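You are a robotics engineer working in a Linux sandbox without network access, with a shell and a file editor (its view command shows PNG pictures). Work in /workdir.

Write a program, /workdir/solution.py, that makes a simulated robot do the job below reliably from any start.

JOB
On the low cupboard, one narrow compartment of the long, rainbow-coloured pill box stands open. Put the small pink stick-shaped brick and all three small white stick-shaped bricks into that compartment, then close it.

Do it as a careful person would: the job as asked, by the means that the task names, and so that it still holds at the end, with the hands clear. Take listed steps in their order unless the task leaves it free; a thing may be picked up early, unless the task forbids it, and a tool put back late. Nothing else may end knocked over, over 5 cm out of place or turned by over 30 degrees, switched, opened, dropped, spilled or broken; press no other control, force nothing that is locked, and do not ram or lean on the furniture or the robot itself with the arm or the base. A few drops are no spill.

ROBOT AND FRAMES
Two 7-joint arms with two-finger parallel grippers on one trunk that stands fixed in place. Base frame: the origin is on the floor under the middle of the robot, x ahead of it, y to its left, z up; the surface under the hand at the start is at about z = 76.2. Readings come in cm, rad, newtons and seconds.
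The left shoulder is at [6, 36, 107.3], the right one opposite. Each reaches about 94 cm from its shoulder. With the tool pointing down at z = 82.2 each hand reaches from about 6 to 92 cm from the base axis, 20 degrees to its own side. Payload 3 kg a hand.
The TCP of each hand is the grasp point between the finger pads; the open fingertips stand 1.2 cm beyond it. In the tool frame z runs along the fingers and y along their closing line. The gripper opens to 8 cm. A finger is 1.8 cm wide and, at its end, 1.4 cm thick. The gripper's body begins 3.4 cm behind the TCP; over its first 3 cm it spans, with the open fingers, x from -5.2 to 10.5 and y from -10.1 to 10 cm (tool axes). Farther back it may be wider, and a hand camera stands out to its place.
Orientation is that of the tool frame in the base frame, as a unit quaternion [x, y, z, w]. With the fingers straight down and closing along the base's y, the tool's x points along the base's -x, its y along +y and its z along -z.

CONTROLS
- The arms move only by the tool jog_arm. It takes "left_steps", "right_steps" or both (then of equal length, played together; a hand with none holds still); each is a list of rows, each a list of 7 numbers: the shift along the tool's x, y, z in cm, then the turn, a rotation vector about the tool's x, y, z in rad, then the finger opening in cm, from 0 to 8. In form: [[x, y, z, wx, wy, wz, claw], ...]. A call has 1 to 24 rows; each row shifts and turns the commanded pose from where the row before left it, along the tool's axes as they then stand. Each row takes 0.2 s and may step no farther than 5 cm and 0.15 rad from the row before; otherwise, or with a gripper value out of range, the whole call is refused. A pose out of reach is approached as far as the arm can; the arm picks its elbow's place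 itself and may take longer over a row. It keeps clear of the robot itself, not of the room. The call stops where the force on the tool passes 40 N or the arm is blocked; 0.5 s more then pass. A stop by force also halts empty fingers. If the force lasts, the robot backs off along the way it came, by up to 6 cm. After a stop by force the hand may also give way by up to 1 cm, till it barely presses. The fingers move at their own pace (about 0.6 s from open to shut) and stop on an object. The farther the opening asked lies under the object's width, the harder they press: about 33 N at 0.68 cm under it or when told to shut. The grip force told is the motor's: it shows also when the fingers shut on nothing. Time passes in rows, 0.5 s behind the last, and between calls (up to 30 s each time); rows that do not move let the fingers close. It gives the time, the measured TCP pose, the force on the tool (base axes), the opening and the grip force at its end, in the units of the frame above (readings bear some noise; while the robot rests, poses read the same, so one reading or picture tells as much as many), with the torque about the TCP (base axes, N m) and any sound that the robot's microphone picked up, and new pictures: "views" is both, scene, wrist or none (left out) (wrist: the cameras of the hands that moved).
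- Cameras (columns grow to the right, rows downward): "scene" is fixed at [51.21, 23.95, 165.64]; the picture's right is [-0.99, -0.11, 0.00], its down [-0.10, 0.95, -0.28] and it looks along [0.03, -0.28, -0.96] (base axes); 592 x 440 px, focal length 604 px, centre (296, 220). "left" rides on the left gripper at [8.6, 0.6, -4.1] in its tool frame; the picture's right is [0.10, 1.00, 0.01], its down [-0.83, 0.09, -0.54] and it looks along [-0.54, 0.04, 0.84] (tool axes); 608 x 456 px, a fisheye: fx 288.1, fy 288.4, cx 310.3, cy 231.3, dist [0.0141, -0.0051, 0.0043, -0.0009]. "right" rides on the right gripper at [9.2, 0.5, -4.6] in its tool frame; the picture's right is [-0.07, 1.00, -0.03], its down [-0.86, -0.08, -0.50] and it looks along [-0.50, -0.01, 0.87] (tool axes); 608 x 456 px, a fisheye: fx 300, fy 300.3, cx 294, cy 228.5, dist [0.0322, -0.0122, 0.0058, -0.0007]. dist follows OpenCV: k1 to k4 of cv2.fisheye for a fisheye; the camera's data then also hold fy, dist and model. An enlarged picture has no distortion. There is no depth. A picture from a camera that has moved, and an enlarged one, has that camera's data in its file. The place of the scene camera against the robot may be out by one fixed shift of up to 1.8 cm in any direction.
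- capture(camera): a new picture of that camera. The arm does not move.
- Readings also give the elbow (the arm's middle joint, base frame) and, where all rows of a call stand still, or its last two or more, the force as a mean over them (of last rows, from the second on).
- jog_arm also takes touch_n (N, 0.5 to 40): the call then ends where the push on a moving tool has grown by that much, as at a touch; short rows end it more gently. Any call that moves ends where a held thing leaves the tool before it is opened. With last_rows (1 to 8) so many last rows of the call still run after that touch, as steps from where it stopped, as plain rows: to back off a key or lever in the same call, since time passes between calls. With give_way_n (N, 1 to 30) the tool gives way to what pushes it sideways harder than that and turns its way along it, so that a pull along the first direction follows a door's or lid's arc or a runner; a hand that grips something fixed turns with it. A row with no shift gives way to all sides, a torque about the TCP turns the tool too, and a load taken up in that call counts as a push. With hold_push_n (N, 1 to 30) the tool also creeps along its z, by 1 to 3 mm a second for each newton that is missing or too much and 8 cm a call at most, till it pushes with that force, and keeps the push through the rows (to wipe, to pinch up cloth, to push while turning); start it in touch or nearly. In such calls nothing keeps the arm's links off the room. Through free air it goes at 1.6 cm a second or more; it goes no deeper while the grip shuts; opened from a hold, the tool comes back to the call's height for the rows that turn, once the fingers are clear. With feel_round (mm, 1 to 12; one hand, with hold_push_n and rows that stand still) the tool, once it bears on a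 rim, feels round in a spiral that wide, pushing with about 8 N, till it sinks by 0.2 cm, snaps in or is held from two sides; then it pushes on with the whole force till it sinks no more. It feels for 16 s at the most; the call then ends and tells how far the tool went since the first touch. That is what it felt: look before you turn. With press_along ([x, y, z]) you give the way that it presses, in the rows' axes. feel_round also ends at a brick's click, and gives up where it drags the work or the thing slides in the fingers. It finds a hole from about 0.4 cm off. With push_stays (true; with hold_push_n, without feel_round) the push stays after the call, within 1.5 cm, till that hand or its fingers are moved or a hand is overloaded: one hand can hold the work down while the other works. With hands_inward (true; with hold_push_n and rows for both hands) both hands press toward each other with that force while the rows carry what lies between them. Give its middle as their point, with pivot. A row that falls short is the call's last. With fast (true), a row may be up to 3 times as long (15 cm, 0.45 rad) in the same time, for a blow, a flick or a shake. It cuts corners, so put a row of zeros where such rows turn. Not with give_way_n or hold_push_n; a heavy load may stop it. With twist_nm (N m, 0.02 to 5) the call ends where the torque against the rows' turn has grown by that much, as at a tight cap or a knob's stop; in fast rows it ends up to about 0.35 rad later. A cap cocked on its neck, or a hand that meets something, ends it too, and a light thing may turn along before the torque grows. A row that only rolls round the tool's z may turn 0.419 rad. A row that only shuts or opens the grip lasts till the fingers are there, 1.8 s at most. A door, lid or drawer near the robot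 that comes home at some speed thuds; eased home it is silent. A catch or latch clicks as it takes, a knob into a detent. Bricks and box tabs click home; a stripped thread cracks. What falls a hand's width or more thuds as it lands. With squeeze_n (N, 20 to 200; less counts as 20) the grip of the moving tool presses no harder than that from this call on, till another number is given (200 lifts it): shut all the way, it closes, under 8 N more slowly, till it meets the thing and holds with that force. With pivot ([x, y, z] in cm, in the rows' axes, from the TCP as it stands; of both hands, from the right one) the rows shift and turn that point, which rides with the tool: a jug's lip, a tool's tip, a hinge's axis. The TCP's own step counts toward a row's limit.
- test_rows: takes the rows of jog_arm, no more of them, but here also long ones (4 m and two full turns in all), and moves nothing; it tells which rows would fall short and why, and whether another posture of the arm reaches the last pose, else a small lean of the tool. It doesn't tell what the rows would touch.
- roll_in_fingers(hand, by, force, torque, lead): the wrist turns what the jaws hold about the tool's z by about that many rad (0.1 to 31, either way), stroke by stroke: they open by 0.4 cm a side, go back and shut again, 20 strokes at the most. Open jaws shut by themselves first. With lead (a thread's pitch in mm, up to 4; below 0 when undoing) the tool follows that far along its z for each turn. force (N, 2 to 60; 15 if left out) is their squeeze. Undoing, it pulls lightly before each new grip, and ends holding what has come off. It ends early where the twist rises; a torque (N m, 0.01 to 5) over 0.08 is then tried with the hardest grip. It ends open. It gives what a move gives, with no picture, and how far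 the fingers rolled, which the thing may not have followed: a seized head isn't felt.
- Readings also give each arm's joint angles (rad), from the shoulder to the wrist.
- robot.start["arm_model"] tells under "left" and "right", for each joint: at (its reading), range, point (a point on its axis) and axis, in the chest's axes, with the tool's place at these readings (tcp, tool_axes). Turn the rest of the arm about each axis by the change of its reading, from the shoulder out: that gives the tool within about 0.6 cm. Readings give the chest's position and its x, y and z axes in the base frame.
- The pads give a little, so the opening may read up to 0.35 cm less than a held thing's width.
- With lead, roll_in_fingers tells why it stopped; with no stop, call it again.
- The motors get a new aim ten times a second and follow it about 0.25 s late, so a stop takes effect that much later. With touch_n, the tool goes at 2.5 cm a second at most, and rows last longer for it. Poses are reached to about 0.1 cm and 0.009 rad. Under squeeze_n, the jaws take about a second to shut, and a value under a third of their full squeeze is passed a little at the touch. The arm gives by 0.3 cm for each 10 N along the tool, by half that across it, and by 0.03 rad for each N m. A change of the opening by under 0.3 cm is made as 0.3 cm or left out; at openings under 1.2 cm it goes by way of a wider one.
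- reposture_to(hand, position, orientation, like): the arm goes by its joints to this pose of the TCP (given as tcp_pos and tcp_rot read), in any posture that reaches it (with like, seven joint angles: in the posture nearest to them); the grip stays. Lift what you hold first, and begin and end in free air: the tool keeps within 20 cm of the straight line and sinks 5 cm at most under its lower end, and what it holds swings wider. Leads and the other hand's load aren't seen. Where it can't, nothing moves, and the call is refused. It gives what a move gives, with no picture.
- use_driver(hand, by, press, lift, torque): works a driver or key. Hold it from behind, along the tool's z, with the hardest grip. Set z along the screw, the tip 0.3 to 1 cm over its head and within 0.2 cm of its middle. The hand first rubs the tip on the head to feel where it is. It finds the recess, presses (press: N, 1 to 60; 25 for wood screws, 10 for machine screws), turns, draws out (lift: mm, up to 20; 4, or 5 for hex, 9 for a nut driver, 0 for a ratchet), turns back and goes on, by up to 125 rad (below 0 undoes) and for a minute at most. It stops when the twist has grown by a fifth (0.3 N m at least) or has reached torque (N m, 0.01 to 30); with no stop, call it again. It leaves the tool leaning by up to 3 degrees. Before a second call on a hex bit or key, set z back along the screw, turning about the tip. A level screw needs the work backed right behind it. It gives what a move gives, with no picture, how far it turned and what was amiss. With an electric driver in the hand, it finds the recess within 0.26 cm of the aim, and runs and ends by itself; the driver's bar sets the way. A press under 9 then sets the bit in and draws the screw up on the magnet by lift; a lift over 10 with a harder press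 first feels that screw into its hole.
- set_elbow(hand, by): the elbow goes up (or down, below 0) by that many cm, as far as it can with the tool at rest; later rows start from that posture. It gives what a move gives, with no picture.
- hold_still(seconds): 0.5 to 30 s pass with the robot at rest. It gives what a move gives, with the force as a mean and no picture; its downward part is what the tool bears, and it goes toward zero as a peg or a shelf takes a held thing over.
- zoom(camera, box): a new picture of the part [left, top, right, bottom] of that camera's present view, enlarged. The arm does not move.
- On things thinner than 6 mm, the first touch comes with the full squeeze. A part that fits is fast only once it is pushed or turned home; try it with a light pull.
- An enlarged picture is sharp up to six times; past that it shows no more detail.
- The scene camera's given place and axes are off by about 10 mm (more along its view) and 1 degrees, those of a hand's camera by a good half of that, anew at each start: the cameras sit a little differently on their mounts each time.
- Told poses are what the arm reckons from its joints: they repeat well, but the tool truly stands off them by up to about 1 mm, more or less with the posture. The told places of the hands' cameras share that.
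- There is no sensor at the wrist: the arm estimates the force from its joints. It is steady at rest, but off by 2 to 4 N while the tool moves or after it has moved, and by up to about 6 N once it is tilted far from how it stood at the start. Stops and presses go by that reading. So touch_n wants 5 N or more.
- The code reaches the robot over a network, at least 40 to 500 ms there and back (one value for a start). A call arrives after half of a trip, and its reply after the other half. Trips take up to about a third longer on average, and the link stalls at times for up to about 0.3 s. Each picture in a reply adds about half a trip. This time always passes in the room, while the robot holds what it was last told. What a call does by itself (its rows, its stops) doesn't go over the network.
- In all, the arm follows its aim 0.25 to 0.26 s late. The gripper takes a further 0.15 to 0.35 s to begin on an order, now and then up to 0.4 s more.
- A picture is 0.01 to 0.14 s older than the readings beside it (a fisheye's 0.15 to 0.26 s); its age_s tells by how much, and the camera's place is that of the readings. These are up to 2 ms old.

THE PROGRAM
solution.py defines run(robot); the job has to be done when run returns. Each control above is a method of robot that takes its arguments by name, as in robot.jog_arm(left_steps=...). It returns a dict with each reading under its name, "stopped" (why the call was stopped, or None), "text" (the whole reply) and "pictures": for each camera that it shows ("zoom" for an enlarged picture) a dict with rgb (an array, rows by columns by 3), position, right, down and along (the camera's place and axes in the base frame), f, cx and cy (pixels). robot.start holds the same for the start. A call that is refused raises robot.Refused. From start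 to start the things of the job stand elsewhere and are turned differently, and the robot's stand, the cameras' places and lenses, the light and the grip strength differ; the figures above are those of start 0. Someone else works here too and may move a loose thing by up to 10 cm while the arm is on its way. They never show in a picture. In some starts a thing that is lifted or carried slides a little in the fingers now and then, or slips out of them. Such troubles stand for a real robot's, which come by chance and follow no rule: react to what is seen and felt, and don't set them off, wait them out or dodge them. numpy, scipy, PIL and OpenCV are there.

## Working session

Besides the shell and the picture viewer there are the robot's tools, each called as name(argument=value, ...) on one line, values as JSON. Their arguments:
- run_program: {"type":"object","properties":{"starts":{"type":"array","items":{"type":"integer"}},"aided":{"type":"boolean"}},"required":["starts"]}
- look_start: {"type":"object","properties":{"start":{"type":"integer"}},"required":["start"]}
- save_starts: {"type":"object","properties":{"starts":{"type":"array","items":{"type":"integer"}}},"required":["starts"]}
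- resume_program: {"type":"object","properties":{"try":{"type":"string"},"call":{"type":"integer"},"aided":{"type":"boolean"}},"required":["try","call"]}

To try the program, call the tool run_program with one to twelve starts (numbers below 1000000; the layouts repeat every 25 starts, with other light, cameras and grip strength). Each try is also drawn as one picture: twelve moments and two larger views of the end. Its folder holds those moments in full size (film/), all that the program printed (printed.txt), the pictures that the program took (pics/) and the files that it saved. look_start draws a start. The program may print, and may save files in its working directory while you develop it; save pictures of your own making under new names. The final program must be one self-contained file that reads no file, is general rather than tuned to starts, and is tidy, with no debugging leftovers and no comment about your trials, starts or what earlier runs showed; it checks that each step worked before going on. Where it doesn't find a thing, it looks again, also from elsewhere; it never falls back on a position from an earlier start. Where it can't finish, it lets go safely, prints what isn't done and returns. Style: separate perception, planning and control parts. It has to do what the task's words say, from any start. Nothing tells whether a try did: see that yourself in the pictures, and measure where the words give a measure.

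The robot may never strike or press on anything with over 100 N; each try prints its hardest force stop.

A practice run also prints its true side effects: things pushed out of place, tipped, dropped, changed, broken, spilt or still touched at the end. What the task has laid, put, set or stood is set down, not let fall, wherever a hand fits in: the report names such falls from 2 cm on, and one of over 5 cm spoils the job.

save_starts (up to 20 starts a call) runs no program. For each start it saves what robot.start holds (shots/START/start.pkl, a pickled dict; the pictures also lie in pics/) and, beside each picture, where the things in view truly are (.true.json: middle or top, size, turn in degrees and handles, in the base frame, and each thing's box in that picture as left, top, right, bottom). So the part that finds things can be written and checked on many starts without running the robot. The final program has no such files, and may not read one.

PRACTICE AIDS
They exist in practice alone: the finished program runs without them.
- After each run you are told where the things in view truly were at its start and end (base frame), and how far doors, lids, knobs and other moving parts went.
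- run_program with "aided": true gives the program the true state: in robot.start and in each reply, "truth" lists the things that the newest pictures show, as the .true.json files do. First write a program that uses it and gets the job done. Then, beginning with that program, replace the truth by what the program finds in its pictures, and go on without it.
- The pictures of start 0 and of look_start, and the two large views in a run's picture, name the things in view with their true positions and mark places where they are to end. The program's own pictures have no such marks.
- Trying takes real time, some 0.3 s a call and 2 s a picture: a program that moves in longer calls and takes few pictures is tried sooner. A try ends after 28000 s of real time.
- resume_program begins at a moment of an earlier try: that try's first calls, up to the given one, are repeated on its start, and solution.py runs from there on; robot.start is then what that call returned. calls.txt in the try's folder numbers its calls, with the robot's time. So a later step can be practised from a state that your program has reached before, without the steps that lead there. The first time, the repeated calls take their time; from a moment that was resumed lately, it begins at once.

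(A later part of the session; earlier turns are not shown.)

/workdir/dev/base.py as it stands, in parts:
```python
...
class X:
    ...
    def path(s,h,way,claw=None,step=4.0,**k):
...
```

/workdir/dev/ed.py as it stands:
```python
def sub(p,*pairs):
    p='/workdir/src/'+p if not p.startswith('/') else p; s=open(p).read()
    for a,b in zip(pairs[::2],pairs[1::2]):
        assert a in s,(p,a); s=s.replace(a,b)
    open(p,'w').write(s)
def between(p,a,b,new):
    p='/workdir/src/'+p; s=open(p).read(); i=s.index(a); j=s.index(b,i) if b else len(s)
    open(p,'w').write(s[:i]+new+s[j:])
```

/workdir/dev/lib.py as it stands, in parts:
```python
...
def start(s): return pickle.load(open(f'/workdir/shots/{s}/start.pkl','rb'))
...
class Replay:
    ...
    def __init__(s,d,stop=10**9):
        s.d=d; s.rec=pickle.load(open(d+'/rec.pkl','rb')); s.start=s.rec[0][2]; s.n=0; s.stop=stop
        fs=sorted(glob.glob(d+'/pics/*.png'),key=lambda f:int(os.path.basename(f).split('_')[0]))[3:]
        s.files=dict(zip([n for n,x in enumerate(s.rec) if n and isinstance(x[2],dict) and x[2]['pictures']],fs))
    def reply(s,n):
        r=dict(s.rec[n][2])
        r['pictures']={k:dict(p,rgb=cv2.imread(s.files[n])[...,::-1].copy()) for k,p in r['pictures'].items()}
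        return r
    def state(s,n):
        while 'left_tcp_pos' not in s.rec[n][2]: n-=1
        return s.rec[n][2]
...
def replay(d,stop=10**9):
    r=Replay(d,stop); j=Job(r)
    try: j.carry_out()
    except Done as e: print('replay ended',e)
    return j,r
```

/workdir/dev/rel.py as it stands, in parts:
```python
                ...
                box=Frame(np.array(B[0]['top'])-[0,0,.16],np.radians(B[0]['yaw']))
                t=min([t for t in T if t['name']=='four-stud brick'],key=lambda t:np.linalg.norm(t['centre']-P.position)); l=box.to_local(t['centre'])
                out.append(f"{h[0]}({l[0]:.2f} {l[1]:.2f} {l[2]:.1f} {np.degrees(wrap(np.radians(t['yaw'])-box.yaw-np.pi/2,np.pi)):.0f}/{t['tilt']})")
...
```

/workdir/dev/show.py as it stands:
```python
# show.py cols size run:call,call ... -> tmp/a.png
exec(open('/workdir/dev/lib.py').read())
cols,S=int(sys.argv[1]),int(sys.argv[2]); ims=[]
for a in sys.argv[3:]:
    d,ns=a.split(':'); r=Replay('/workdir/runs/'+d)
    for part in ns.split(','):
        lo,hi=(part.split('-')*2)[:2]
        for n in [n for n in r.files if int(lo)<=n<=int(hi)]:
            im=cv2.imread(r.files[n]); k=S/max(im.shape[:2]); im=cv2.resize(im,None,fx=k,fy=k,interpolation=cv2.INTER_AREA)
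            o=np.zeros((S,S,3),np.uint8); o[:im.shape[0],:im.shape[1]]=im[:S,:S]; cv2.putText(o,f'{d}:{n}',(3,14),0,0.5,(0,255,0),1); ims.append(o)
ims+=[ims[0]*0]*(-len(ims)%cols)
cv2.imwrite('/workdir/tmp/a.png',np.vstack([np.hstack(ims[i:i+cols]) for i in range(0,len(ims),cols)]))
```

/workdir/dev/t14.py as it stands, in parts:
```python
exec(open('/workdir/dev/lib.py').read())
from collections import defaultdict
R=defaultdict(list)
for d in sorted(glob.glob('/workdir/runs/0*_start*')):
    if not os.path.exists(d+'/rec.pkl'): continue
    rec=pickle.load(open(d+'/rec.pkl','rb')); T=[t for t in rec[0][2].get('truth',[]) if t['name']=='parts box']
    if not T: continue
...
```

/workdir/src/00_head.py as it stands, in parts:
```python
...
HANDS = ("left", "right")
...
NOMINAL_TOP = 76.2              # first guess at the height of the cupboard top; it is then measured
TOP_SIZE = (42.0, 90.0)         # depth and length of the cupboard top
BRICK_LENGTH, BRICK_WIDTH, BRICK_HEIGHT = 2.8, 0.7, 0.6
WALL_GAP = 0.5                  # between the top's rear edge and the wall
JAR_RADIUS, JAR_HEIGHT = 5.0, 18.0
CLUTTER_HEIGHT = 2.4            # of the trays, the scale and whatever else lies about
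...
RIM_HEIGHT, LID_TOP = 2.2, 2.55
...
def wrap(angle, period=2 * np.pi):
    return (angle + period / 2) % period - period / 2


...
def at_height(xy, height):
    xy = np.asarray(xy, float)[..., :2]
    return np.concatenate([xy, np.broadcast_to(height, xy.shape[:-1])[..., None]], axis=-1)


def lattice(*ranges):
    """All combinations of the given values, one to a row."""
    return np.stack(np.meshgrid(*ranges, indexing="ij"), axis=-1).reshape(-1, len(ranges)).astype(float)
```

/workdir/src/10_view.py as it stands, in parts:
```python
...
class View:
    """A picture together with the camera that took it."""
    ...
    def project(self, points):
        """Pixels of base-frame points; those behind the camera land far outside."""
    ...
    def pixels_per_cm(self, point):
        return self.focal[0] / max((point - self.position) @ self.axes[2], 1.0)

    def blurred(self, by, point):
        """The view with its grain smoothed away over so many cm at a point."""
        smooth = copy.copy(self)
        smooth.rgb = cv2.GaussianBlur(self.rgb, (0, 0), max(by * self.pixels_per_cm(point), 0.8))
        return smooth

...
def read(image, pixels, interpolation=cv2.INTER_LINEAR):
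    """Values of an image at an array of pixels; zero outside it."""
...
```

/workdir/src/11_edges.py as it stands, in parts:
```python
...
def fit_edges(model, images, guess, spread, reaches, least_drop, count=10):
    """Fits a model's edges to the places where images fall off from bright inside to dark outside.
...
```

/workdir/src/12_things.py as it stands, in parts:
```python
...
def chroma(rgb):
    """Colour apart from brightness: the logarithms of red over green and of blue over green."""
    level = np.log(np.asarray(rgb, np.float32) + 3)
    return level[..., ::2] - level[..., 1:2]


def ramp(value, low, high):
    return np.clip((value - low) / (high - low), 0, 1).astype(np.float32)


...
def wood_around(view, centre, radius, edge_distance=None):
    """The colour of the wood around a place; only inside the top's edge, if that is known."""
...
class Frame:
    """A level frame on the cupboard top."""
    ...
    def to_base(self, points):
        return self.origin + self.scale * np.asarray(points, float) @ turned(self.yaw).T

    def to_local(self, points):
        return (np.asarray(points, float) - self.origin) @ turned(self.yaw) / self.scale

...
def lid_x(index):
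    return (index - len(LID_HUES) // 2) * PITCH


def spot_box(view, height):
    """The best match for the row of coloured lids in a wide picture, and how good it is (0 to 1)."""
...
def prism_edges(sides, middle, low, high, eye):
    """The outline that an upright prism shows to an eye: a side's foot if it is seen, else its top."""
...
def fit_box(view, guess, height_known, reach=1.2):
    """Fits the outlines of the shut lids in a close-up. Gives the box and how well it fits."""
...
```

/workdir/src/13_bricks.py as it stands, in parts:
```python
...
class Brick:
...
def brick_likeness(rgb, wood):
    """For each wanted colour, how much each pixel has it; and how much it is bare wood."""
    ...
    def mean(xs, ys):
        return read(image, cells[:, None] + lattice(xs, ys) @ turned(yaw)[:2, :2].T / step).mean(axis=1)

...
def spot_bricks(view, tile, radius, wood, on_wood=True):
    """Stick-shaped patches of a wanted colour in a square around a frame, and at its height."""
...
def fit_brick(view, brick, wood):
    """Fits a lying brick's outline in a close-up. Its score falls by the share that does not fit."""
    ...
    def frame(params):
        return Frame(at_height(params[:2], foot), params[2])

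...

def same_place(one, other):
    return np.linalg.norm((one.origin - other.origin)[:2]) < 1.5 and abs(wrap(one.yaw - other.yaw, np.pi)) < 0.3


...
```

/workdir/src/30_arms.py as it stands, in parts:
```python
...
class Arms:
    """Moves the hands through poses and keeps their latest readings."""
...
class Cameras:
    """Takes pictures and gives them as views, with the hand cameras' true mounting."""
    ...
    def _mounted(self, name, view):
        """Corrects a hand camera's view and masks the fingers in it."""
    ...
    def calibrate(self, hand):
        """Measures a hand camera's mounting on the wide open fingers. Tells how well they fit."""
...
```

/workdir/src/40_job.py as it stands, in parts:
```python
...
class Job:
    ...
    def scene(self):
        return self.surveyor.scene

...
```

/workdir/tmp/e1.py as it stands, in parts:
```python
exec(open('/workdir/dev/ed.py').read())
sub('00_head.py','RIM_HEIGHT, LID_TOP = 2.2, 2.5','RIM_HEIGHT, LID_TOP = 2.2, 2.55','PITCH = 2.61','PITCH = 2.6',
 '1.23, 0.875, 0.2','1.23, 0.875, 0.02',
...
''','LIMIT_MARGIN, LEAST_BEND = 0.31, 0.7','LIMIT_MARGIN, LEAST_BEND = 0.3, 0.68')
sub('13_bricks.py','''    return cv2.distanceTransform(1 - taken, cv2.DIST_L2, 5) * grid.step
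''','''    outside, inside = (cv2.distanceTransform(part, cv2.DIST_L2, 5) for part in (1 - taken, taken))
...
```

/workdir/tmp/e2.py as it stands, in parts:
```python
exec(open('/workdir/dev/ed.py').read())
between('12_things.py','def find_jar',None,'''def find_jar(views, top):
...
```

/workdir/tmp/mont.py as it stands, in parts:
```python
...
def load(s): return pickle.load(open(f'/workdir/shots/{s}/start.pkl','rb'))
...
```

```bash
cd /workdir && grep -n "inspect\|search\|TEST\|refit_brick None\|scan" runs/013_start2/log.txt | cut -c1-330 | head -14; grep -n "inspect\|search\|TEST" runs/013_start13/log.txt | cut -c1-200 | head; python dev/show.py 3 500 013_start11:78,137,166,174,255,284
```

```text
24:[20]    scan [white([ 66.5  -22.96  76.06] 18 q1.00 err[0.1  0.04] -0), pink([64.33 11.14 76.06] 172 q1.00 err[ 0.13 -0.16] -0), white([55.79  4.78 76.06] 84 q0.99 err[ 0.09 -0.12] 0), white([49.06 19.26 76.06] 34 q0.99 err[ 0.06 -0.04] -0)] (2.1s)
48:[32]     TEST DROP [1.0, -3.5, 0]
70:[51]    scan [pink([54.53  2.32 76.06] -2 q1.00 err[0.13 0.12] -0), white([ 66.51 -22.96  76.06] 18 q1.00 err[0.11 0.04] -0), white([55.81  4.8  76.06] 84 q0.99 err[ 0.11 -0.1 ] 0), white([49.08 19.29 76.06] 34 q0.98 err[ 0.08 -0.01] -0)] (2.1s)
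82:[55]      refit_brick None (0.0s)
101:[69]    scan [pink([54.52  2.32 76.06] -3 q1.00 err[0.12 0.12] -1), white([ 66.5  -22.95  76.06] 18 q1.00 err[0.1  0.05] -0), white([56.23 13.09 76.06] 37 q1.00 err[ 0.03 -0.11] -0), white([55.79  4.78 76.06] 84 q0.99 err[ 0.09 -0.12] -0)] (2.1s)
155:[100]     TEST DROP [0, 0, 0.01]
177:[118]    scan [white([ 66.48 -22.95  76.07] 18 q1.00 err[0.08 0.05] -0), white([54.47  2.63 76.07] 173 q0.77 err[-0.03  0.43] -4)] (2.1s)
190:[123]      refit_brick None (0.1s)
210:[138]    scan [white([ 66.5  -22.95  76.07] 18 q1.00 err[0.1  0.05] -0), white([54.49  2.66 76.07] 173 q0.75 err[-0.01  0.46] -4)] (2.0s)
267:[167]     TEST DROP [4.2, 1.5, 0]
289:[185]    scan [] (1.8s)
290:[185]    > search []
297:[188]     inspect [] (0.6s)
301:[190]     inspect [] (0.7s)
48:[32]     TEST DROP [1.0, -3.5, 0]
122:[78]     TEST DROP [0, 0, 0.01]
198:[131]     TEST DROP [4.2, 1.5, 0]
296:[198]    > search []
304:[202]     inspect [pink([ 47.53 -53.61  79.47] -3 q1.00 err[ 0.03 -0.11] -1)] (0.6s)
```

View /workdir/tmp/a.png

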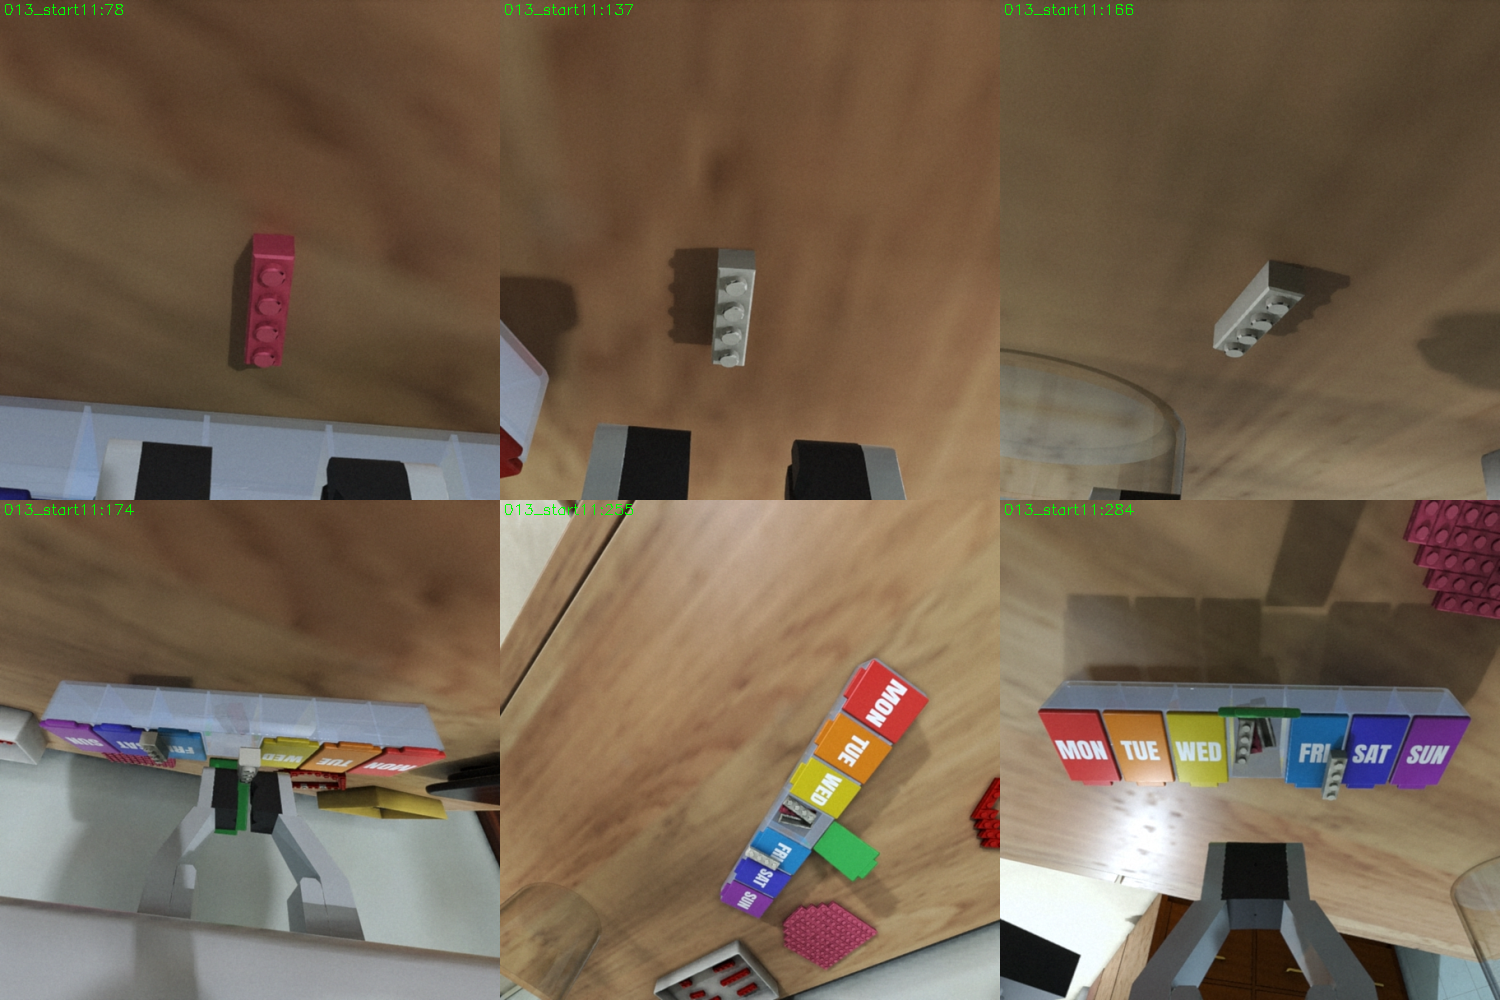

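```bash
cd /workdir && sed -n '178,262p' runs/013_start2/log.txt | grep -v "jog\|route\|> \(aim\|take\|stow\|hover\|work\|back_off\|survey\)\|unwind\|! \(take\|stow\|work\)\|find_top\|find_jar\|fit_box" | cut -c1-150; python dev/show.py 4 380 013_start2:111-118,123,188,190,140-146
```

```text
[118]       grips [G(right P([54.47  2.63 77.3 ] 353 0) gap1.6 skew=0 direct=True), G(left P([54.47  2.63 77.3 ] -7 0) gap1.6 skew=0 direct=True)]256 
[123]      refit_brick None (0.1s)
[123]      ! aim a white brick is not where it was seen
[130]    overview compartment 3 (0.8s)
[138]    scan [white([ 66.5  -22.95  76.07] 18 q1.00 err[0.1  0.05] -0), white([54.49  2.66 76.07] 173 q0.75 err[-0.01  0.46] -4)] (2.0s)
[138]       grips [G(right P([54.49  2.66 77.3 ] 333 0) gap2.4 skew=20 direct=True), G(left P([54.49  2.66 77.3 ] 13 0) gap2.4 skew=-20 direct=True)]2
[143]      refit_brick white([53.88  2.5  76.07] -6 q0.61 err[-0.52  0.3 ] 1) (0.1s)
[143]       grips [G(right P([53.88  2.5  77.3 ] 374 0) gap2.4 skew=-20 direct=True), G(right P([53.84  2.49 77.4 ] 374 -7) gap2.4 skew=-20 direct=Tru
[145]      refit_brick white([53.86  2.06 76.07] 174 q0.59 err[-0.54 -0.14] 1) (0.1s)
[147]     settle -0.09 (0.0s)
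[147]     refit_brick white([53.78  2.04 75.98] 174 q0.60 err[-0.62 -0.16] 1) (0.1s)
[150]    > put_in []
[154]     settle 0.01 (0.0s)
[158]       grips [G(right P([ 66.46 -22.96  77.31] 378 -7) gap1.6 skew=0 direct=True), G(right P([ 66.43 -22.97  77.39] 378 -14) gap1.6 skew=0 direct
[161]      refit_brick white([ 66.23 -23.04  75.98] 18 q0.85 err[-0.17 -0.04] -0) (0.1s)
[163]     settle -0.01 (0.0s)
```

View /workdir/tmp/a.png

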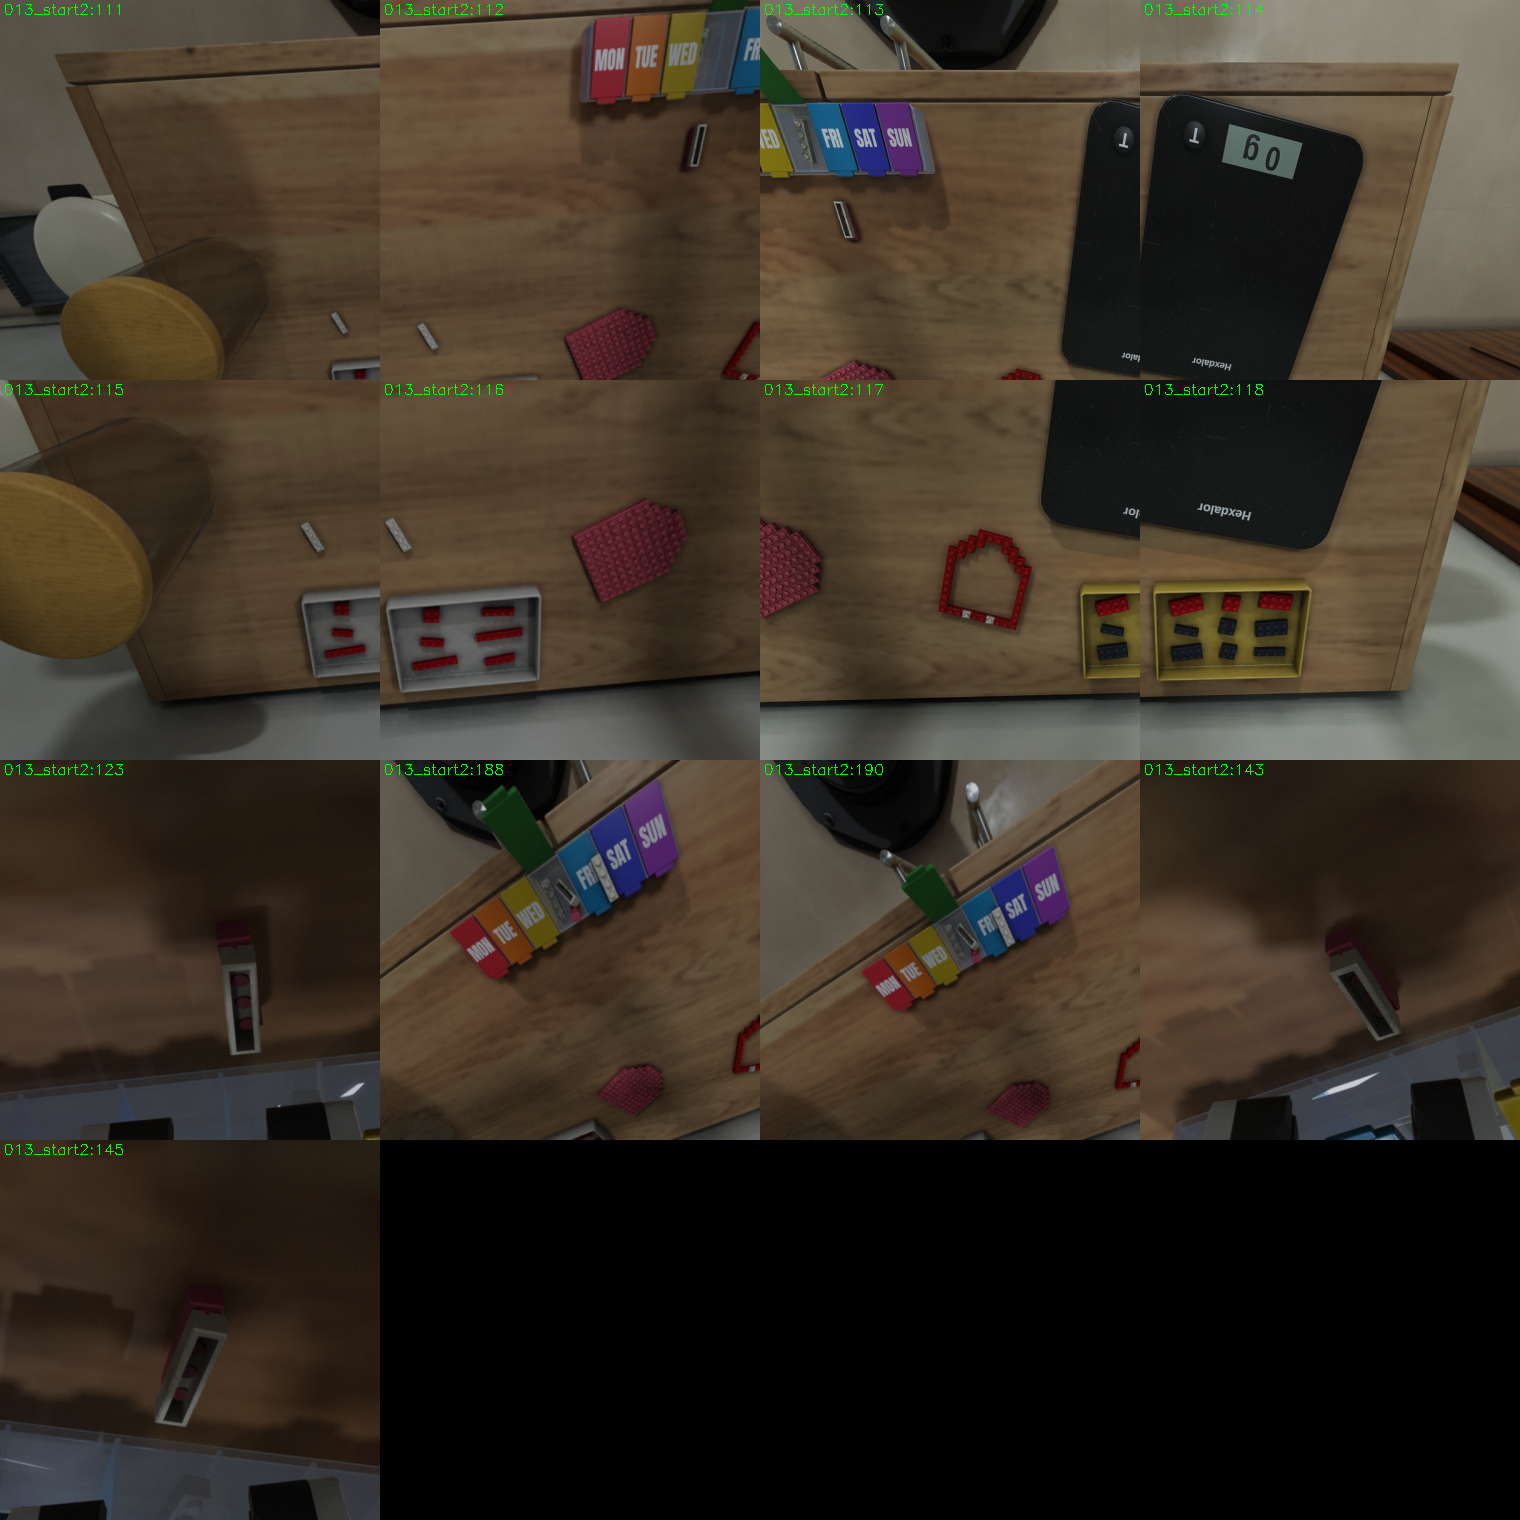

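```bash
cd /workdir && cat > dev/brickset.py <<'E'
exec(open('/workdir/dev/lib.py').read())
import re
out=[]
for d in sorted(glob.glob('/workdir/runs/0*_start*')):
    if not os.path.exists(d+'/rec.pkl'): continue
    r=Replay(d); arms=Arms(r); cams=Cameras(r,arms)
    if not r.start.get('truth'): continue
    for h in HANDS: q=cams.calibrate(h)
    top=[t for t in r.start['truth'] if t['name']=='parts box'][0]['top'][2]-0.16
    for line in open(d+'/log.txt'):
        m=re.match(r'\[(\d+)\]\s+refit_brick (\w+)\(\[(.*?)\]',line)
        if not m or r.rec[int(m[1])][0]!='zoom': continue
        n=int(m[1]); o=np.array(m[3].split(),float)
        T=[t for t in r.rec[n][2].get('truth',[]) if t['name']=='four-stud brick']
        if not T: continue
        t=min(T,key=lambda t:np.linalg.norm(o[:2]-t['centre'][:2]))
        if np.linalg.norm(o[:2]-t['centre'][:2])>1.0 or t['centre'][2]>top+0.6: continue
        name=r.rec[n][1]['camera']; arms.readings=r.state(n)
        v=cams._mounted(name,View(r.reply(n)['pictures']['zoom']))
        out.append(dict(d=os.path.basename(d),n=n,colour=m[2],view=dict(vars(v),rgb=v.rgb.astype(np.uint8)),origin=at_height(t['centre'],top),yaw=np.radians(t['yaw'])))
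pickle.dump(out,open('/workdir/tmp/brickset.pkl','wb')); print(len(out))
E
python dev/brickset.py
cat > dev/bricktest.py <<'E'
exec(open('/workdir/dev/lib.py').read())
D=[x for x in pickle.load(open('/workdir/tmp/brickset.pkl','rb')) if not (x['d']=='013_start2' and 140<x['n']<146)]
if len(sys.argv)>1: exec(open(sys.argv[1]).read())
def ev(verbose=True):
    rows=[]
    for x in D:
        v=View.__new__(View); vars(v).update(x['view']); v.rgb=v.rgb.astype(np.float32)
        T=Frame(x['origin'],x['yaw']); wood=wood_around(v,T.origin,5)
        F=[fit_brick(v,b,wood) for b in spot_bricks(v,T,2.5,wood) if b.colour==x['colour']]
        if not F: print('none',x['d'],x['n']); continue
        b=min(F,key=lambda b:np.linalg.norm(b.frame.origin-T.origin)); e=T.to_local(b.frame.origin)*-np.sign(T.to_local(v.position))
        rows.append((x['d'],x['n'],e[0],e[1],np.degrees(wrap(b.frame.yaw-T.yaw,np.pi)),b.score))
    A=np.array([r[2:] for r in rows]); print(len(A),'mean',A.mean(0),'sd',A.std(0),'max',np.abs(A).max(0),'qmin',np.percentile(A[:,3],[0,5,25]))
    for r in rows:
        if verbose and (abs(r[2])>0.28 or abs(r[3])>0.2): print('  ',r[0],r[1],np.array(r[2:]))
for P in (eval(sys.argv[2]) if len(sys.argv)>2 else [{}]): print(P); ev(len(sys.argv)<4)
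E
OMP_NUM_THREADS=1 python dev/bricktest.py
```

```text
134
{}
134 mean [ 0.16  0.02 -0.21  0.9 ] sd [0.16 0.08 0.59 0.11] max [0.86 0.25 4.28 1.  ] qmin [0.52 0.7  0.82]
   007_start7 41 [ 0.42 -0.01  0.62  0.7 ]
   008_start0 41 [ 0.3   0.08 -0.66  0.89]
   011_start0 25 [ 0.34  0.15 -0.72  0.74]
   011_start0 41 [ 0.38  0.05 -0.66  0.84]
   011_start17 50 [ 0.65  0.2  -1.42  0.63]
   011_start9 91 [ 0.    0.2  -4.28  0.82]
   011_start9 108 [ 0.61  0.09 -0.89  0.59]
   012_start0 47 [ 0.35  0.03 -0.66  0.84]
   012_start0 102 [ 0.63  0.2  -0.11  0.72]
   012_start0 122 [ 0.29 -0.02 -0.55  0.8 ]
   012_start15 44 [ 0.49  0.03 -0.65  0.52]
   012_start15 100 [ 0.55  0.05 -0.34  0.55]
   012_start16 81 [ 0.1  -0.21  0.3   0.87]
   012_start3 25 [ 0.54 -0.03  0.45  0.68]
   012_start4 98 [ 0.61  0.04 -1.41  0.68]
   012_start6 42 [ 0.43  0.07 -0.25  0.72]
   013_start11 50 [ 0.3   0.06 -0.12  0.89]
   013_start11 78 [ 0.36  0.01 -0.25  0.77]
   013_start11 137 [ 0.3  -0.1  -0.62  0.74]
   013_start11 166 [0.86 0.25 0.42 0.78]
   013_start13 169 [ 0.55 -0.05 -0.12  0.62]
```

```bash
cd /workdir && cat > tmp/fb.py <<'E'
def fit_brick(view, brick, wood):
    image = brick_likeness(view.blurred(0.025, brick.frame.origin).rgb, wood)[0][brick.colour]
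    if P.get('own'):
        sm=view.blurred(0.025, brick.frame.origin).rgb
        c=np.median(chroma(read(sm,view.project(brick.frame.to_base(lattice(np.linspace(-0.9,0.9,9),[-0.2,0,0.2],[0.4]))))),axis=0)-wood
        image=ramp((chroma(sm)-wood)@c/(c@c),*P['own'])
    x, y, foot = BRICK_LENGTH / 2, BRICK_WIDTH / 2, brick.frame.origin[2]
    flanks = [[(-x + 0.15, s * y), (x - 0.15, s * y)] for s in (-1, 1)]
    ends = [[(s * x, -y + 0.1), (s * x, y - 0.1)] for s in (-1, 1)]
    eye=brick.frame.to_local(view.position)
    def frame(params):
        return Frame(at_height(params[:2], foot), params[2])
    reaches = np.maximum(np.array(P.get('reach',[0.45, 0.3, 0.22])) * view.pixels_per_cm(brick.frame.origin), 3.5)
    best=None
    for le,lf in P.get('hyp',[(0,0),(0.47,0),(0,0.47),(0.47,0.47)]):
        edges = [*prism_edges(flanks, (0, 0), lf, 0.47, eye),*prism_edges(ends, (0, 0), le, P.get('far',0.47), eye)]
        params, quality = fit_edges(lambda p: view.project(frame(p).to_base(edges)), [image] * 4,
                                [*brick.frame.origin[:2], brick.frame.yaw], [1, 1, 0.5], reaches, P.get('drop',0.3))
        if best is None or quality>best[1]+P.get('gain',0.03): best=params,quality
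    return Brick(brick.colour, frame(best[0]), brick.score * best[1])
E
OMP_NUM_THREADS=1 python dev/bricktest.py tmp/fb.py "[{},dict(far=0.55),dict(far=0.55,reach=[0.45,0.3,0.2,0.15])]" q &
OMP_NUM_THREADS=1 python dev/bricktest.py tmp/fb.py "[dict(far=0.55,own=(0.1,0.6)),dict(far=0.55,own=(0.2,0.8)),dict(far=0.55,own=(0.05,0.4),hyp=[(0,0)])]" q > tmp/o2.txt; wait; cat tmp/o2.txt; python dev/show.py 4 380 011_start17:50 011_start9:108 012_start0:102 012_start15:44 012_start3:25 012_start4:98 013_start13:169 013_start11:121
```

```text
{}
134 mean [ 0.12  0.02 -0.2   0.92] sd [0.11 0.08 0.48 0.09] max [0.38 0.24 1.66 1.  ] qmin [0.69 0.74 0.86]
{'far': 0.55}
134 mean [ 0.11  0.02 -0.2   0.96] sd [0.11 0.08 0.49 0.06] max [0.39 0.24 1.74 1.  ] qmin [0.72 0.82 0.98]
{'far': 0.55, 'reach': [0.45, 0.3, 0.2, 0.15]}
134 mean [ 0.1   0.02 -0.16  0.94] sd [0.11 0.08 0.47 0.07] max [0.38 0.24 1.95 1.  ] qmin [0.69 0.82 0.9 ]
{'far': 0.55, 'own': (0.1, 0.6)}
134 mean [ 0.1   0.02 -0.14  0.96] sd [0.11 0.08 0.47 0.06] max [0.39 0.23 1.36 1.  ] qmin [0.76 0.82 0.97]
{'far': 0.55, 'own': (0.2, 0.8)}
134 mean [ 0.1   0.02 -0.16  0.97] sd [0.12 0.08 0.47 0.05] max [0.4  0.24 2.11 1.  ] qmin [0.75 0.83 0.97]
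{'far': 0.55, 'own': (0.05, 0.4), 'hyp': [(0, 0)]}
134 mean [ 0.09  0.02 -0.1   0.95] sd [0.1  0.08 0.55 0.07] max [0.37 0.21 2.55 1.  ] qmin [0.58 0.79 0.92]
```

View /workdir/tmp/a.png

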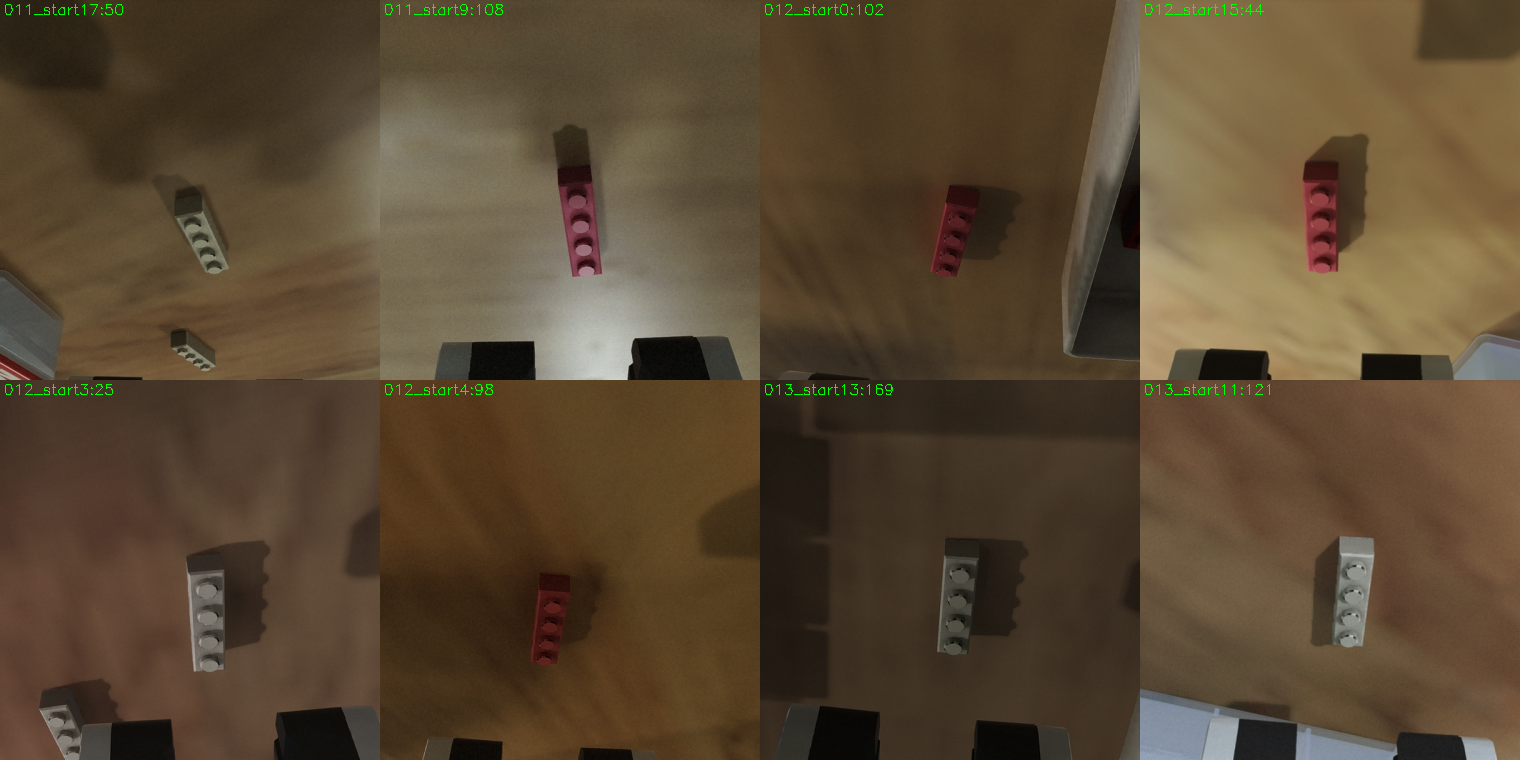

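```bash
cd /workdir && python - <<'E'
exec(open('dev/ed.py').read())
between('13_bricks.py','def fit_brick(','def same_place(','''def fit_brick(view, brick, wood):
    """Fits a lying brick's outline in a close-up. Its score falls by the share that does not fit.

    A side in the shade takes on the wood's tint, so outlines with and without each side are tried.
    """
    image = brick_likeness(view.blurred(0.025, brick.frame.origin).rgb, wood)[0][brick.colour]
    x, y, eye = BRICK_LENGTH / 2, BRICK_WIDTH / 2, brick.frame.to_local(view.position)
    flanks = [[(-x + 0.15, side * y), (x - 0.15, side * y)] for side in (-1, 1)]
    ends = [[(side * x, -y + 0.1), (side * x, y - 0.1)] for side in (-1, 1)]
    reaches = np.maximum(np.array([0.45, 0.3, 0.22]) * view.pixels_per_cm(brick.frame.origin), 3.5)

    def frame(params):
        return Frame(at_height(params[:2], brick.frame.origin[2]), params[2])

    def fit(flank_foot, end_foot):
        edges = [*prism_edges(flanks, (0, 0), flank_foot, BRICK_BODY, eye),
                 *prism_edges(ends, (0, 0), end_foot, BRICK_HEIGHT - 0.05, eye)]
        params, quality = fit_edges(lambda p: view.project(frame(p).to_base(edges)), [image] * 4,
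                                    [*brick.frame.origin[:2], brick.frame.yaw], [1, 1, 0.5], reaches, 0.3)
        return Brick(brick.colour, frame(params), brick.score * (quality - 0.08 * (flank_foot + end_foot)))

    return max((fit(*feet) for feet in lattice([0, BRICK_BODY], [0, BRICK_BODY])), key=lambda found: found.score)


''')
sub('00_head.py','''BRICK_LENGTH, BRICK_WIDTH, BRICK_HEIGHT = 2.8, 0.7, 0.6
''','''BRICK_LENGTH, BRICK_WIDTH, BRICK_HEIGHT = 2.8, 0.7, 0.6
BRICK_BODY = 0.47               # its height without the studs
''')
E
cat > dev/scantest.py <<'E'
exec(open('/workdir/dev/lib.py').read())
import re,io
_d=distinct; ALL=[]
def distinct(b): ALL[:]=b; return _d(b)
for d in sorted(sum([glob.glob('/workdir/runs/%s_start*'%k) for k in sys.argv[1:]],[])):
    n=[int(m[1]) for m in (re.match(r'\[(\d+)\]\s+scan',l) for l in open(d+'/log.txt')) if m][0]
    t=time.process_time()
    with contextlib.redirect_stdout(io.StringIO()): j,r=replay(d,n)
    T=np.array([t['centre'][:2] for t in r.start['truth'] if t['name']=='four-stud brick'])
    if not j.scene or j.scene.grid is None: print(d,'no replay'); continue
    good=[b for b in ALL if np.linalg.norm(T-b.frame.origin[:2],axis=1).min()<1.0]; bad=[b for b in ALL if b not in good]
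    print(d[-12:],'kept',[(b.colour[0],round(b.score,2),round(np.linalg.norm(T-b.frame.origin[:2],axis=1).min(),1)) for b in j.scene.bricks],'false',sorted([round(b.score,2) for b in bad])[-3:],'%.1fs'%(time.process_time()-t))
E
OMP_NUM_THREADS=1 python dev/scantest.py 012 | sed 's/np.float64//g' > tmp/o2.txt & OMP_NUM_THREADS=1 python dev/scantest.py 011 013 | sed 's/np.float64//g'; wait; cat tmp/o2.txt
```

```text
s/011_start0 kept [('p', (1.0), (0.1)), ('w', (1.0), (0.0)), ('w', (0.99), (0.2)), ('w', (0.99), (0.1))] false [(0.33), (0.36), (0.47)] 6.8s
s/011_start1 kept [('w', (1.0), (0.1)), ('p', (1.0), (0.2)), ('w', (1.0), (0.5)), ('w', (0.92), (0.3))] false [(0.33), (0.35), (0.47)] 6.8s
/011_start17 kept [('w', (1.0), (0.3)), ('w', (1.0), (0.3)), ('w', (1.0), (0.2)), ('p', (1.0), (0.2))] false [(0.33), (0.35), (0.42)] 6.1s
/workdir/runs/011_start19 no replay
s/011_start8 kept [('p', (1.0), (0.3)), ('w', (0.99), (0.2)), ('w', (0.99), (0.4)), ('w', (0.96), (0.2))] false [(0.39), (0.43), (0.52)] 7.5s
/workdir/runs/011_start9 no replay
/013_start11 kept [('w', (1.0), (0.1)), ('p', (1.0), (0.2)), ('w', (1.0), (0.0)), ('w', (1.0), (0.0))] false [(0.33), (0.41), (0.49)] 6.8s
/013_start13 kept [('p', (0.99), (0.1)), ('w', (0.95), (0.0)), ('w', (0.89), (0.2)), ('w', (0.89), (0.1))] false [(0.33), (0.33), (0.48)] 7.3s
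s/013_start2 kept [('w', (1.0), (0.1)), ('p', (1.0), (0.2)), ('w', (0.99), (0.1)), ('w', (0.99), (0.1))] false [(0.33), (0.33), (0.48)] 7.1s
s/012_start0 kept [('p', (1.0), (0.1)), ('w', (1.0), (0.0)), ('w', (0.99), (0.1)), ('w', (0.99), (0.1))] false [(0.32), (0.33), (0.47)] 6.7s
/012_start10 kept [('w', (1.0), (0.2)), ('w', (1.0), (0.3)), ('p', (0.97), (0.1)), ('w', (0.87), (0.2))] false [(0.33), (0.33), (0.47)] 7.7s
/012_start12 kept [('p', (1.0), (0.5)), ('w', (1.0), (0.3)), ('w', (0.96), (0.4)), ('w', (0.94), (0.3))] false [(0.33), (0.46), (0.46)] 6.4s
/012_start15 kept [('w', (1.0), (0.2)), ('w', (1.0), (0.1)), ('p', (1.0), (0.2)), ('w', (0.96), (0.4))] false [(0.34), (0.46), (0.47)] 7.0s
/012_start16 kept [('w', (1.0), (0.8)), ('p', (1.0), (0.7)), ('w', (1.0), (0.5)), ('w', (0.95), (1.1)), ('w', (0.93), (0.7))] false [(0.51), (0.51), (0.95)] 8.4s
/012_start18 kept [('p', (1.0), (0.1)), ('w', (1.0), (0.0)), ('w', (1.0), (0.1)), ('w', (0.97), (0.1))] false [(0.32), (0.33), (0.52)] 7.2s
s/012_start3 kept [('p', (1.0), (0.1)), ('w', (1.0), (0.2)), ('w', (0.99), (0.1)), ('w', (0.9), (0.1))] false [(0.33), (0.38), (0.45)] 6.9s
s/012_start4 kept [('w', (1.0), (0.1)), ('w', (1.0), (0.4)), ('w', (1.0), (0.3)), ('p', (0.99), (0.0))] false [(0.38), (0.39), (0.49)] 7.3s
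/workdir/runs/012_start6 no replay
```

```bash
cd /workdir && grep -m3 "fit_box\|scan" runs/012_start16/log.txt | cut -c1-330; cat > dev/boxh.py <<'E'
exec(open('/workdir/dev/lib.py').read())
D=pickle.load(open('/workdir/tmp/boxset.pkl','rb')); rng=np.random.default_rng(0); A=[]
for x in D:
    if x['n']>20: continue
    v=View.__new__(View); vars(v).update(x['view']); v.rgb=v.rgb.astype(np.float32)
    b,q=fit_box(v,spot_box(v,NOMINAL_TOP)[0],False); A.append((b.origin[2]-x['origin'][2],q,np.linalg.norm(v.position-x['origin'])))
    if abs(A[-1][0])>0.4: print(x['d'],x['n'],x['name'],np.array(A[-1]))
A=np.array(A); print(len(A),A.mean(0),A.std(0))
E
python dev/boxh.py
```

```text
[5]     fit_box [F([72.94  5.31 75.27] 313.1 s1.000), 0.92]err[ 0.04 -0.19 -0.37] 0.1 (0.1s)
[14]     fit_box [F([73.09  5.64 75.55] 312.9 s1.000), 0.70]err[ 0.19  0.14 -0.09] -0.1 (0.2s)
[22]    scan [pink([62.43 -9.05 75.55] 13 q1.00 err[-0.07  0.15] -0), white([55.43  4.97 75.55] 28 q1.00 err[-0.17 -0.43] -0), white([63.39 -4.34 75.55] 133 q1.00 err[-0.01 -0.54] -1), white([78.02 -8.84 75.55] 160 q0.85 err[0.02 0.06] -1)] (2.5s)
60 [-0.08  0.92 45.89] [0.16 0.05 5.42]
```

```bash
cd /workdir && cat > dev/t15.py <<'E'
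exec(open('/workdir/dev/lib.py').read())
_f=fit_box; K=[]
def fit_box(v,g,k,**kw):
    r=_f(v,g,k,**kw); print(g,r); K.append((v,g,r)); return r
j,r=replay('/workdir/runs/012_start16',14)
v,g,(b,q)=K[-1]
print(_f(v,b,False)); 
for dz in(-1,-.5,0,.5,1): print(dz,_f(v,spot_box(v,75.64+dz)[0],False))
K=2; im=cv2.resize(v.rgb.astype(np.uint8)[...,::-1],None,fx=K,fy=K,interpolation=cv2.INTER_CUBIC)
for F,col in((g,(0,255,0)),(b,(255,255,255))):
    for i in range(7):
        p=v.project(F.to_base([[lid_x(i)+a,c,LID_TOP] for a,c in((-1.22,-2.1),(1.22,-2.1),(1.22,2.1),(-1.22,2.1))]))*K
        cv2.polylines(im,[p.astype(np.int32)],True,col,1)
cv2.imwrite('/workdir/tmp/a.png',cv2.resize(im,None,fx=.7,fy=.7,interpolation=cv2.INTER_AREA))
E
python dev/t15.py
```

```text
Frame(origin=array([72. ,  6. , 76.2]), yaw=np.float64(5.445427266222308), scale=1.0) (Frame(origin=array([72.79,  5.38, 75.44]), yaw=np.float64(5.464297198278256), scale=np.float64(0.9999989935246648)), np.float64(0.9583333333333334))
Frame(origin=array([73.2 ,  7.6 , 75.44]), yaw=np.float64(5.445427266222308), scale=1.0) (Frame(origin=array([72.87,  6.12, 77.12]), yaw=np.float64(5.45752528581847), scale=np.float64(1.000002795669325)), np.float64(0.9186595532053645))
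replay ended at 15 zoom
(Frame(origin=array([72.87,  6.12, 77.12]), yaw=np.float64(5.457494618974502), scale=np.float64(1.00000279249669)), np.float64(0.9250841047517553))
-1 (Frame(origin=array([72.87,  6.12, 77.12]), yaw=np.float64(5.457524679832595), scale=np.float64(1.00000414348245)), np.float64(0.9180691421046997))
-0.5 (Frame(origin=array([72.87,  6.12, 77.12]), yaw=np.float64(5.457548104156941), scale=np.float64(1.0000033201153935)), np.float64(0.9324141567092394))
0 (Frame(origin=array([72.87,  6.12, 77.12]), yaw=np.float64(5.457589433604915), scale=np.float64(1.000002490717097)), np.float64(0.9256970414346378))
0.5 (Frame(origin=array([72.87,  6.12, 77.12]), yaw=np.float64(5.45755165131372), scale=np.float64(1.0000016623859338)), np.float64(0.9250793138783935))
1 (Frame(origin=array([72.87,  6.12, 77.12]), yaw=np.float64(5.457551709605779), scale=np.float64(1.0000008398949227)), np.float64(0.9253865737019432))
```

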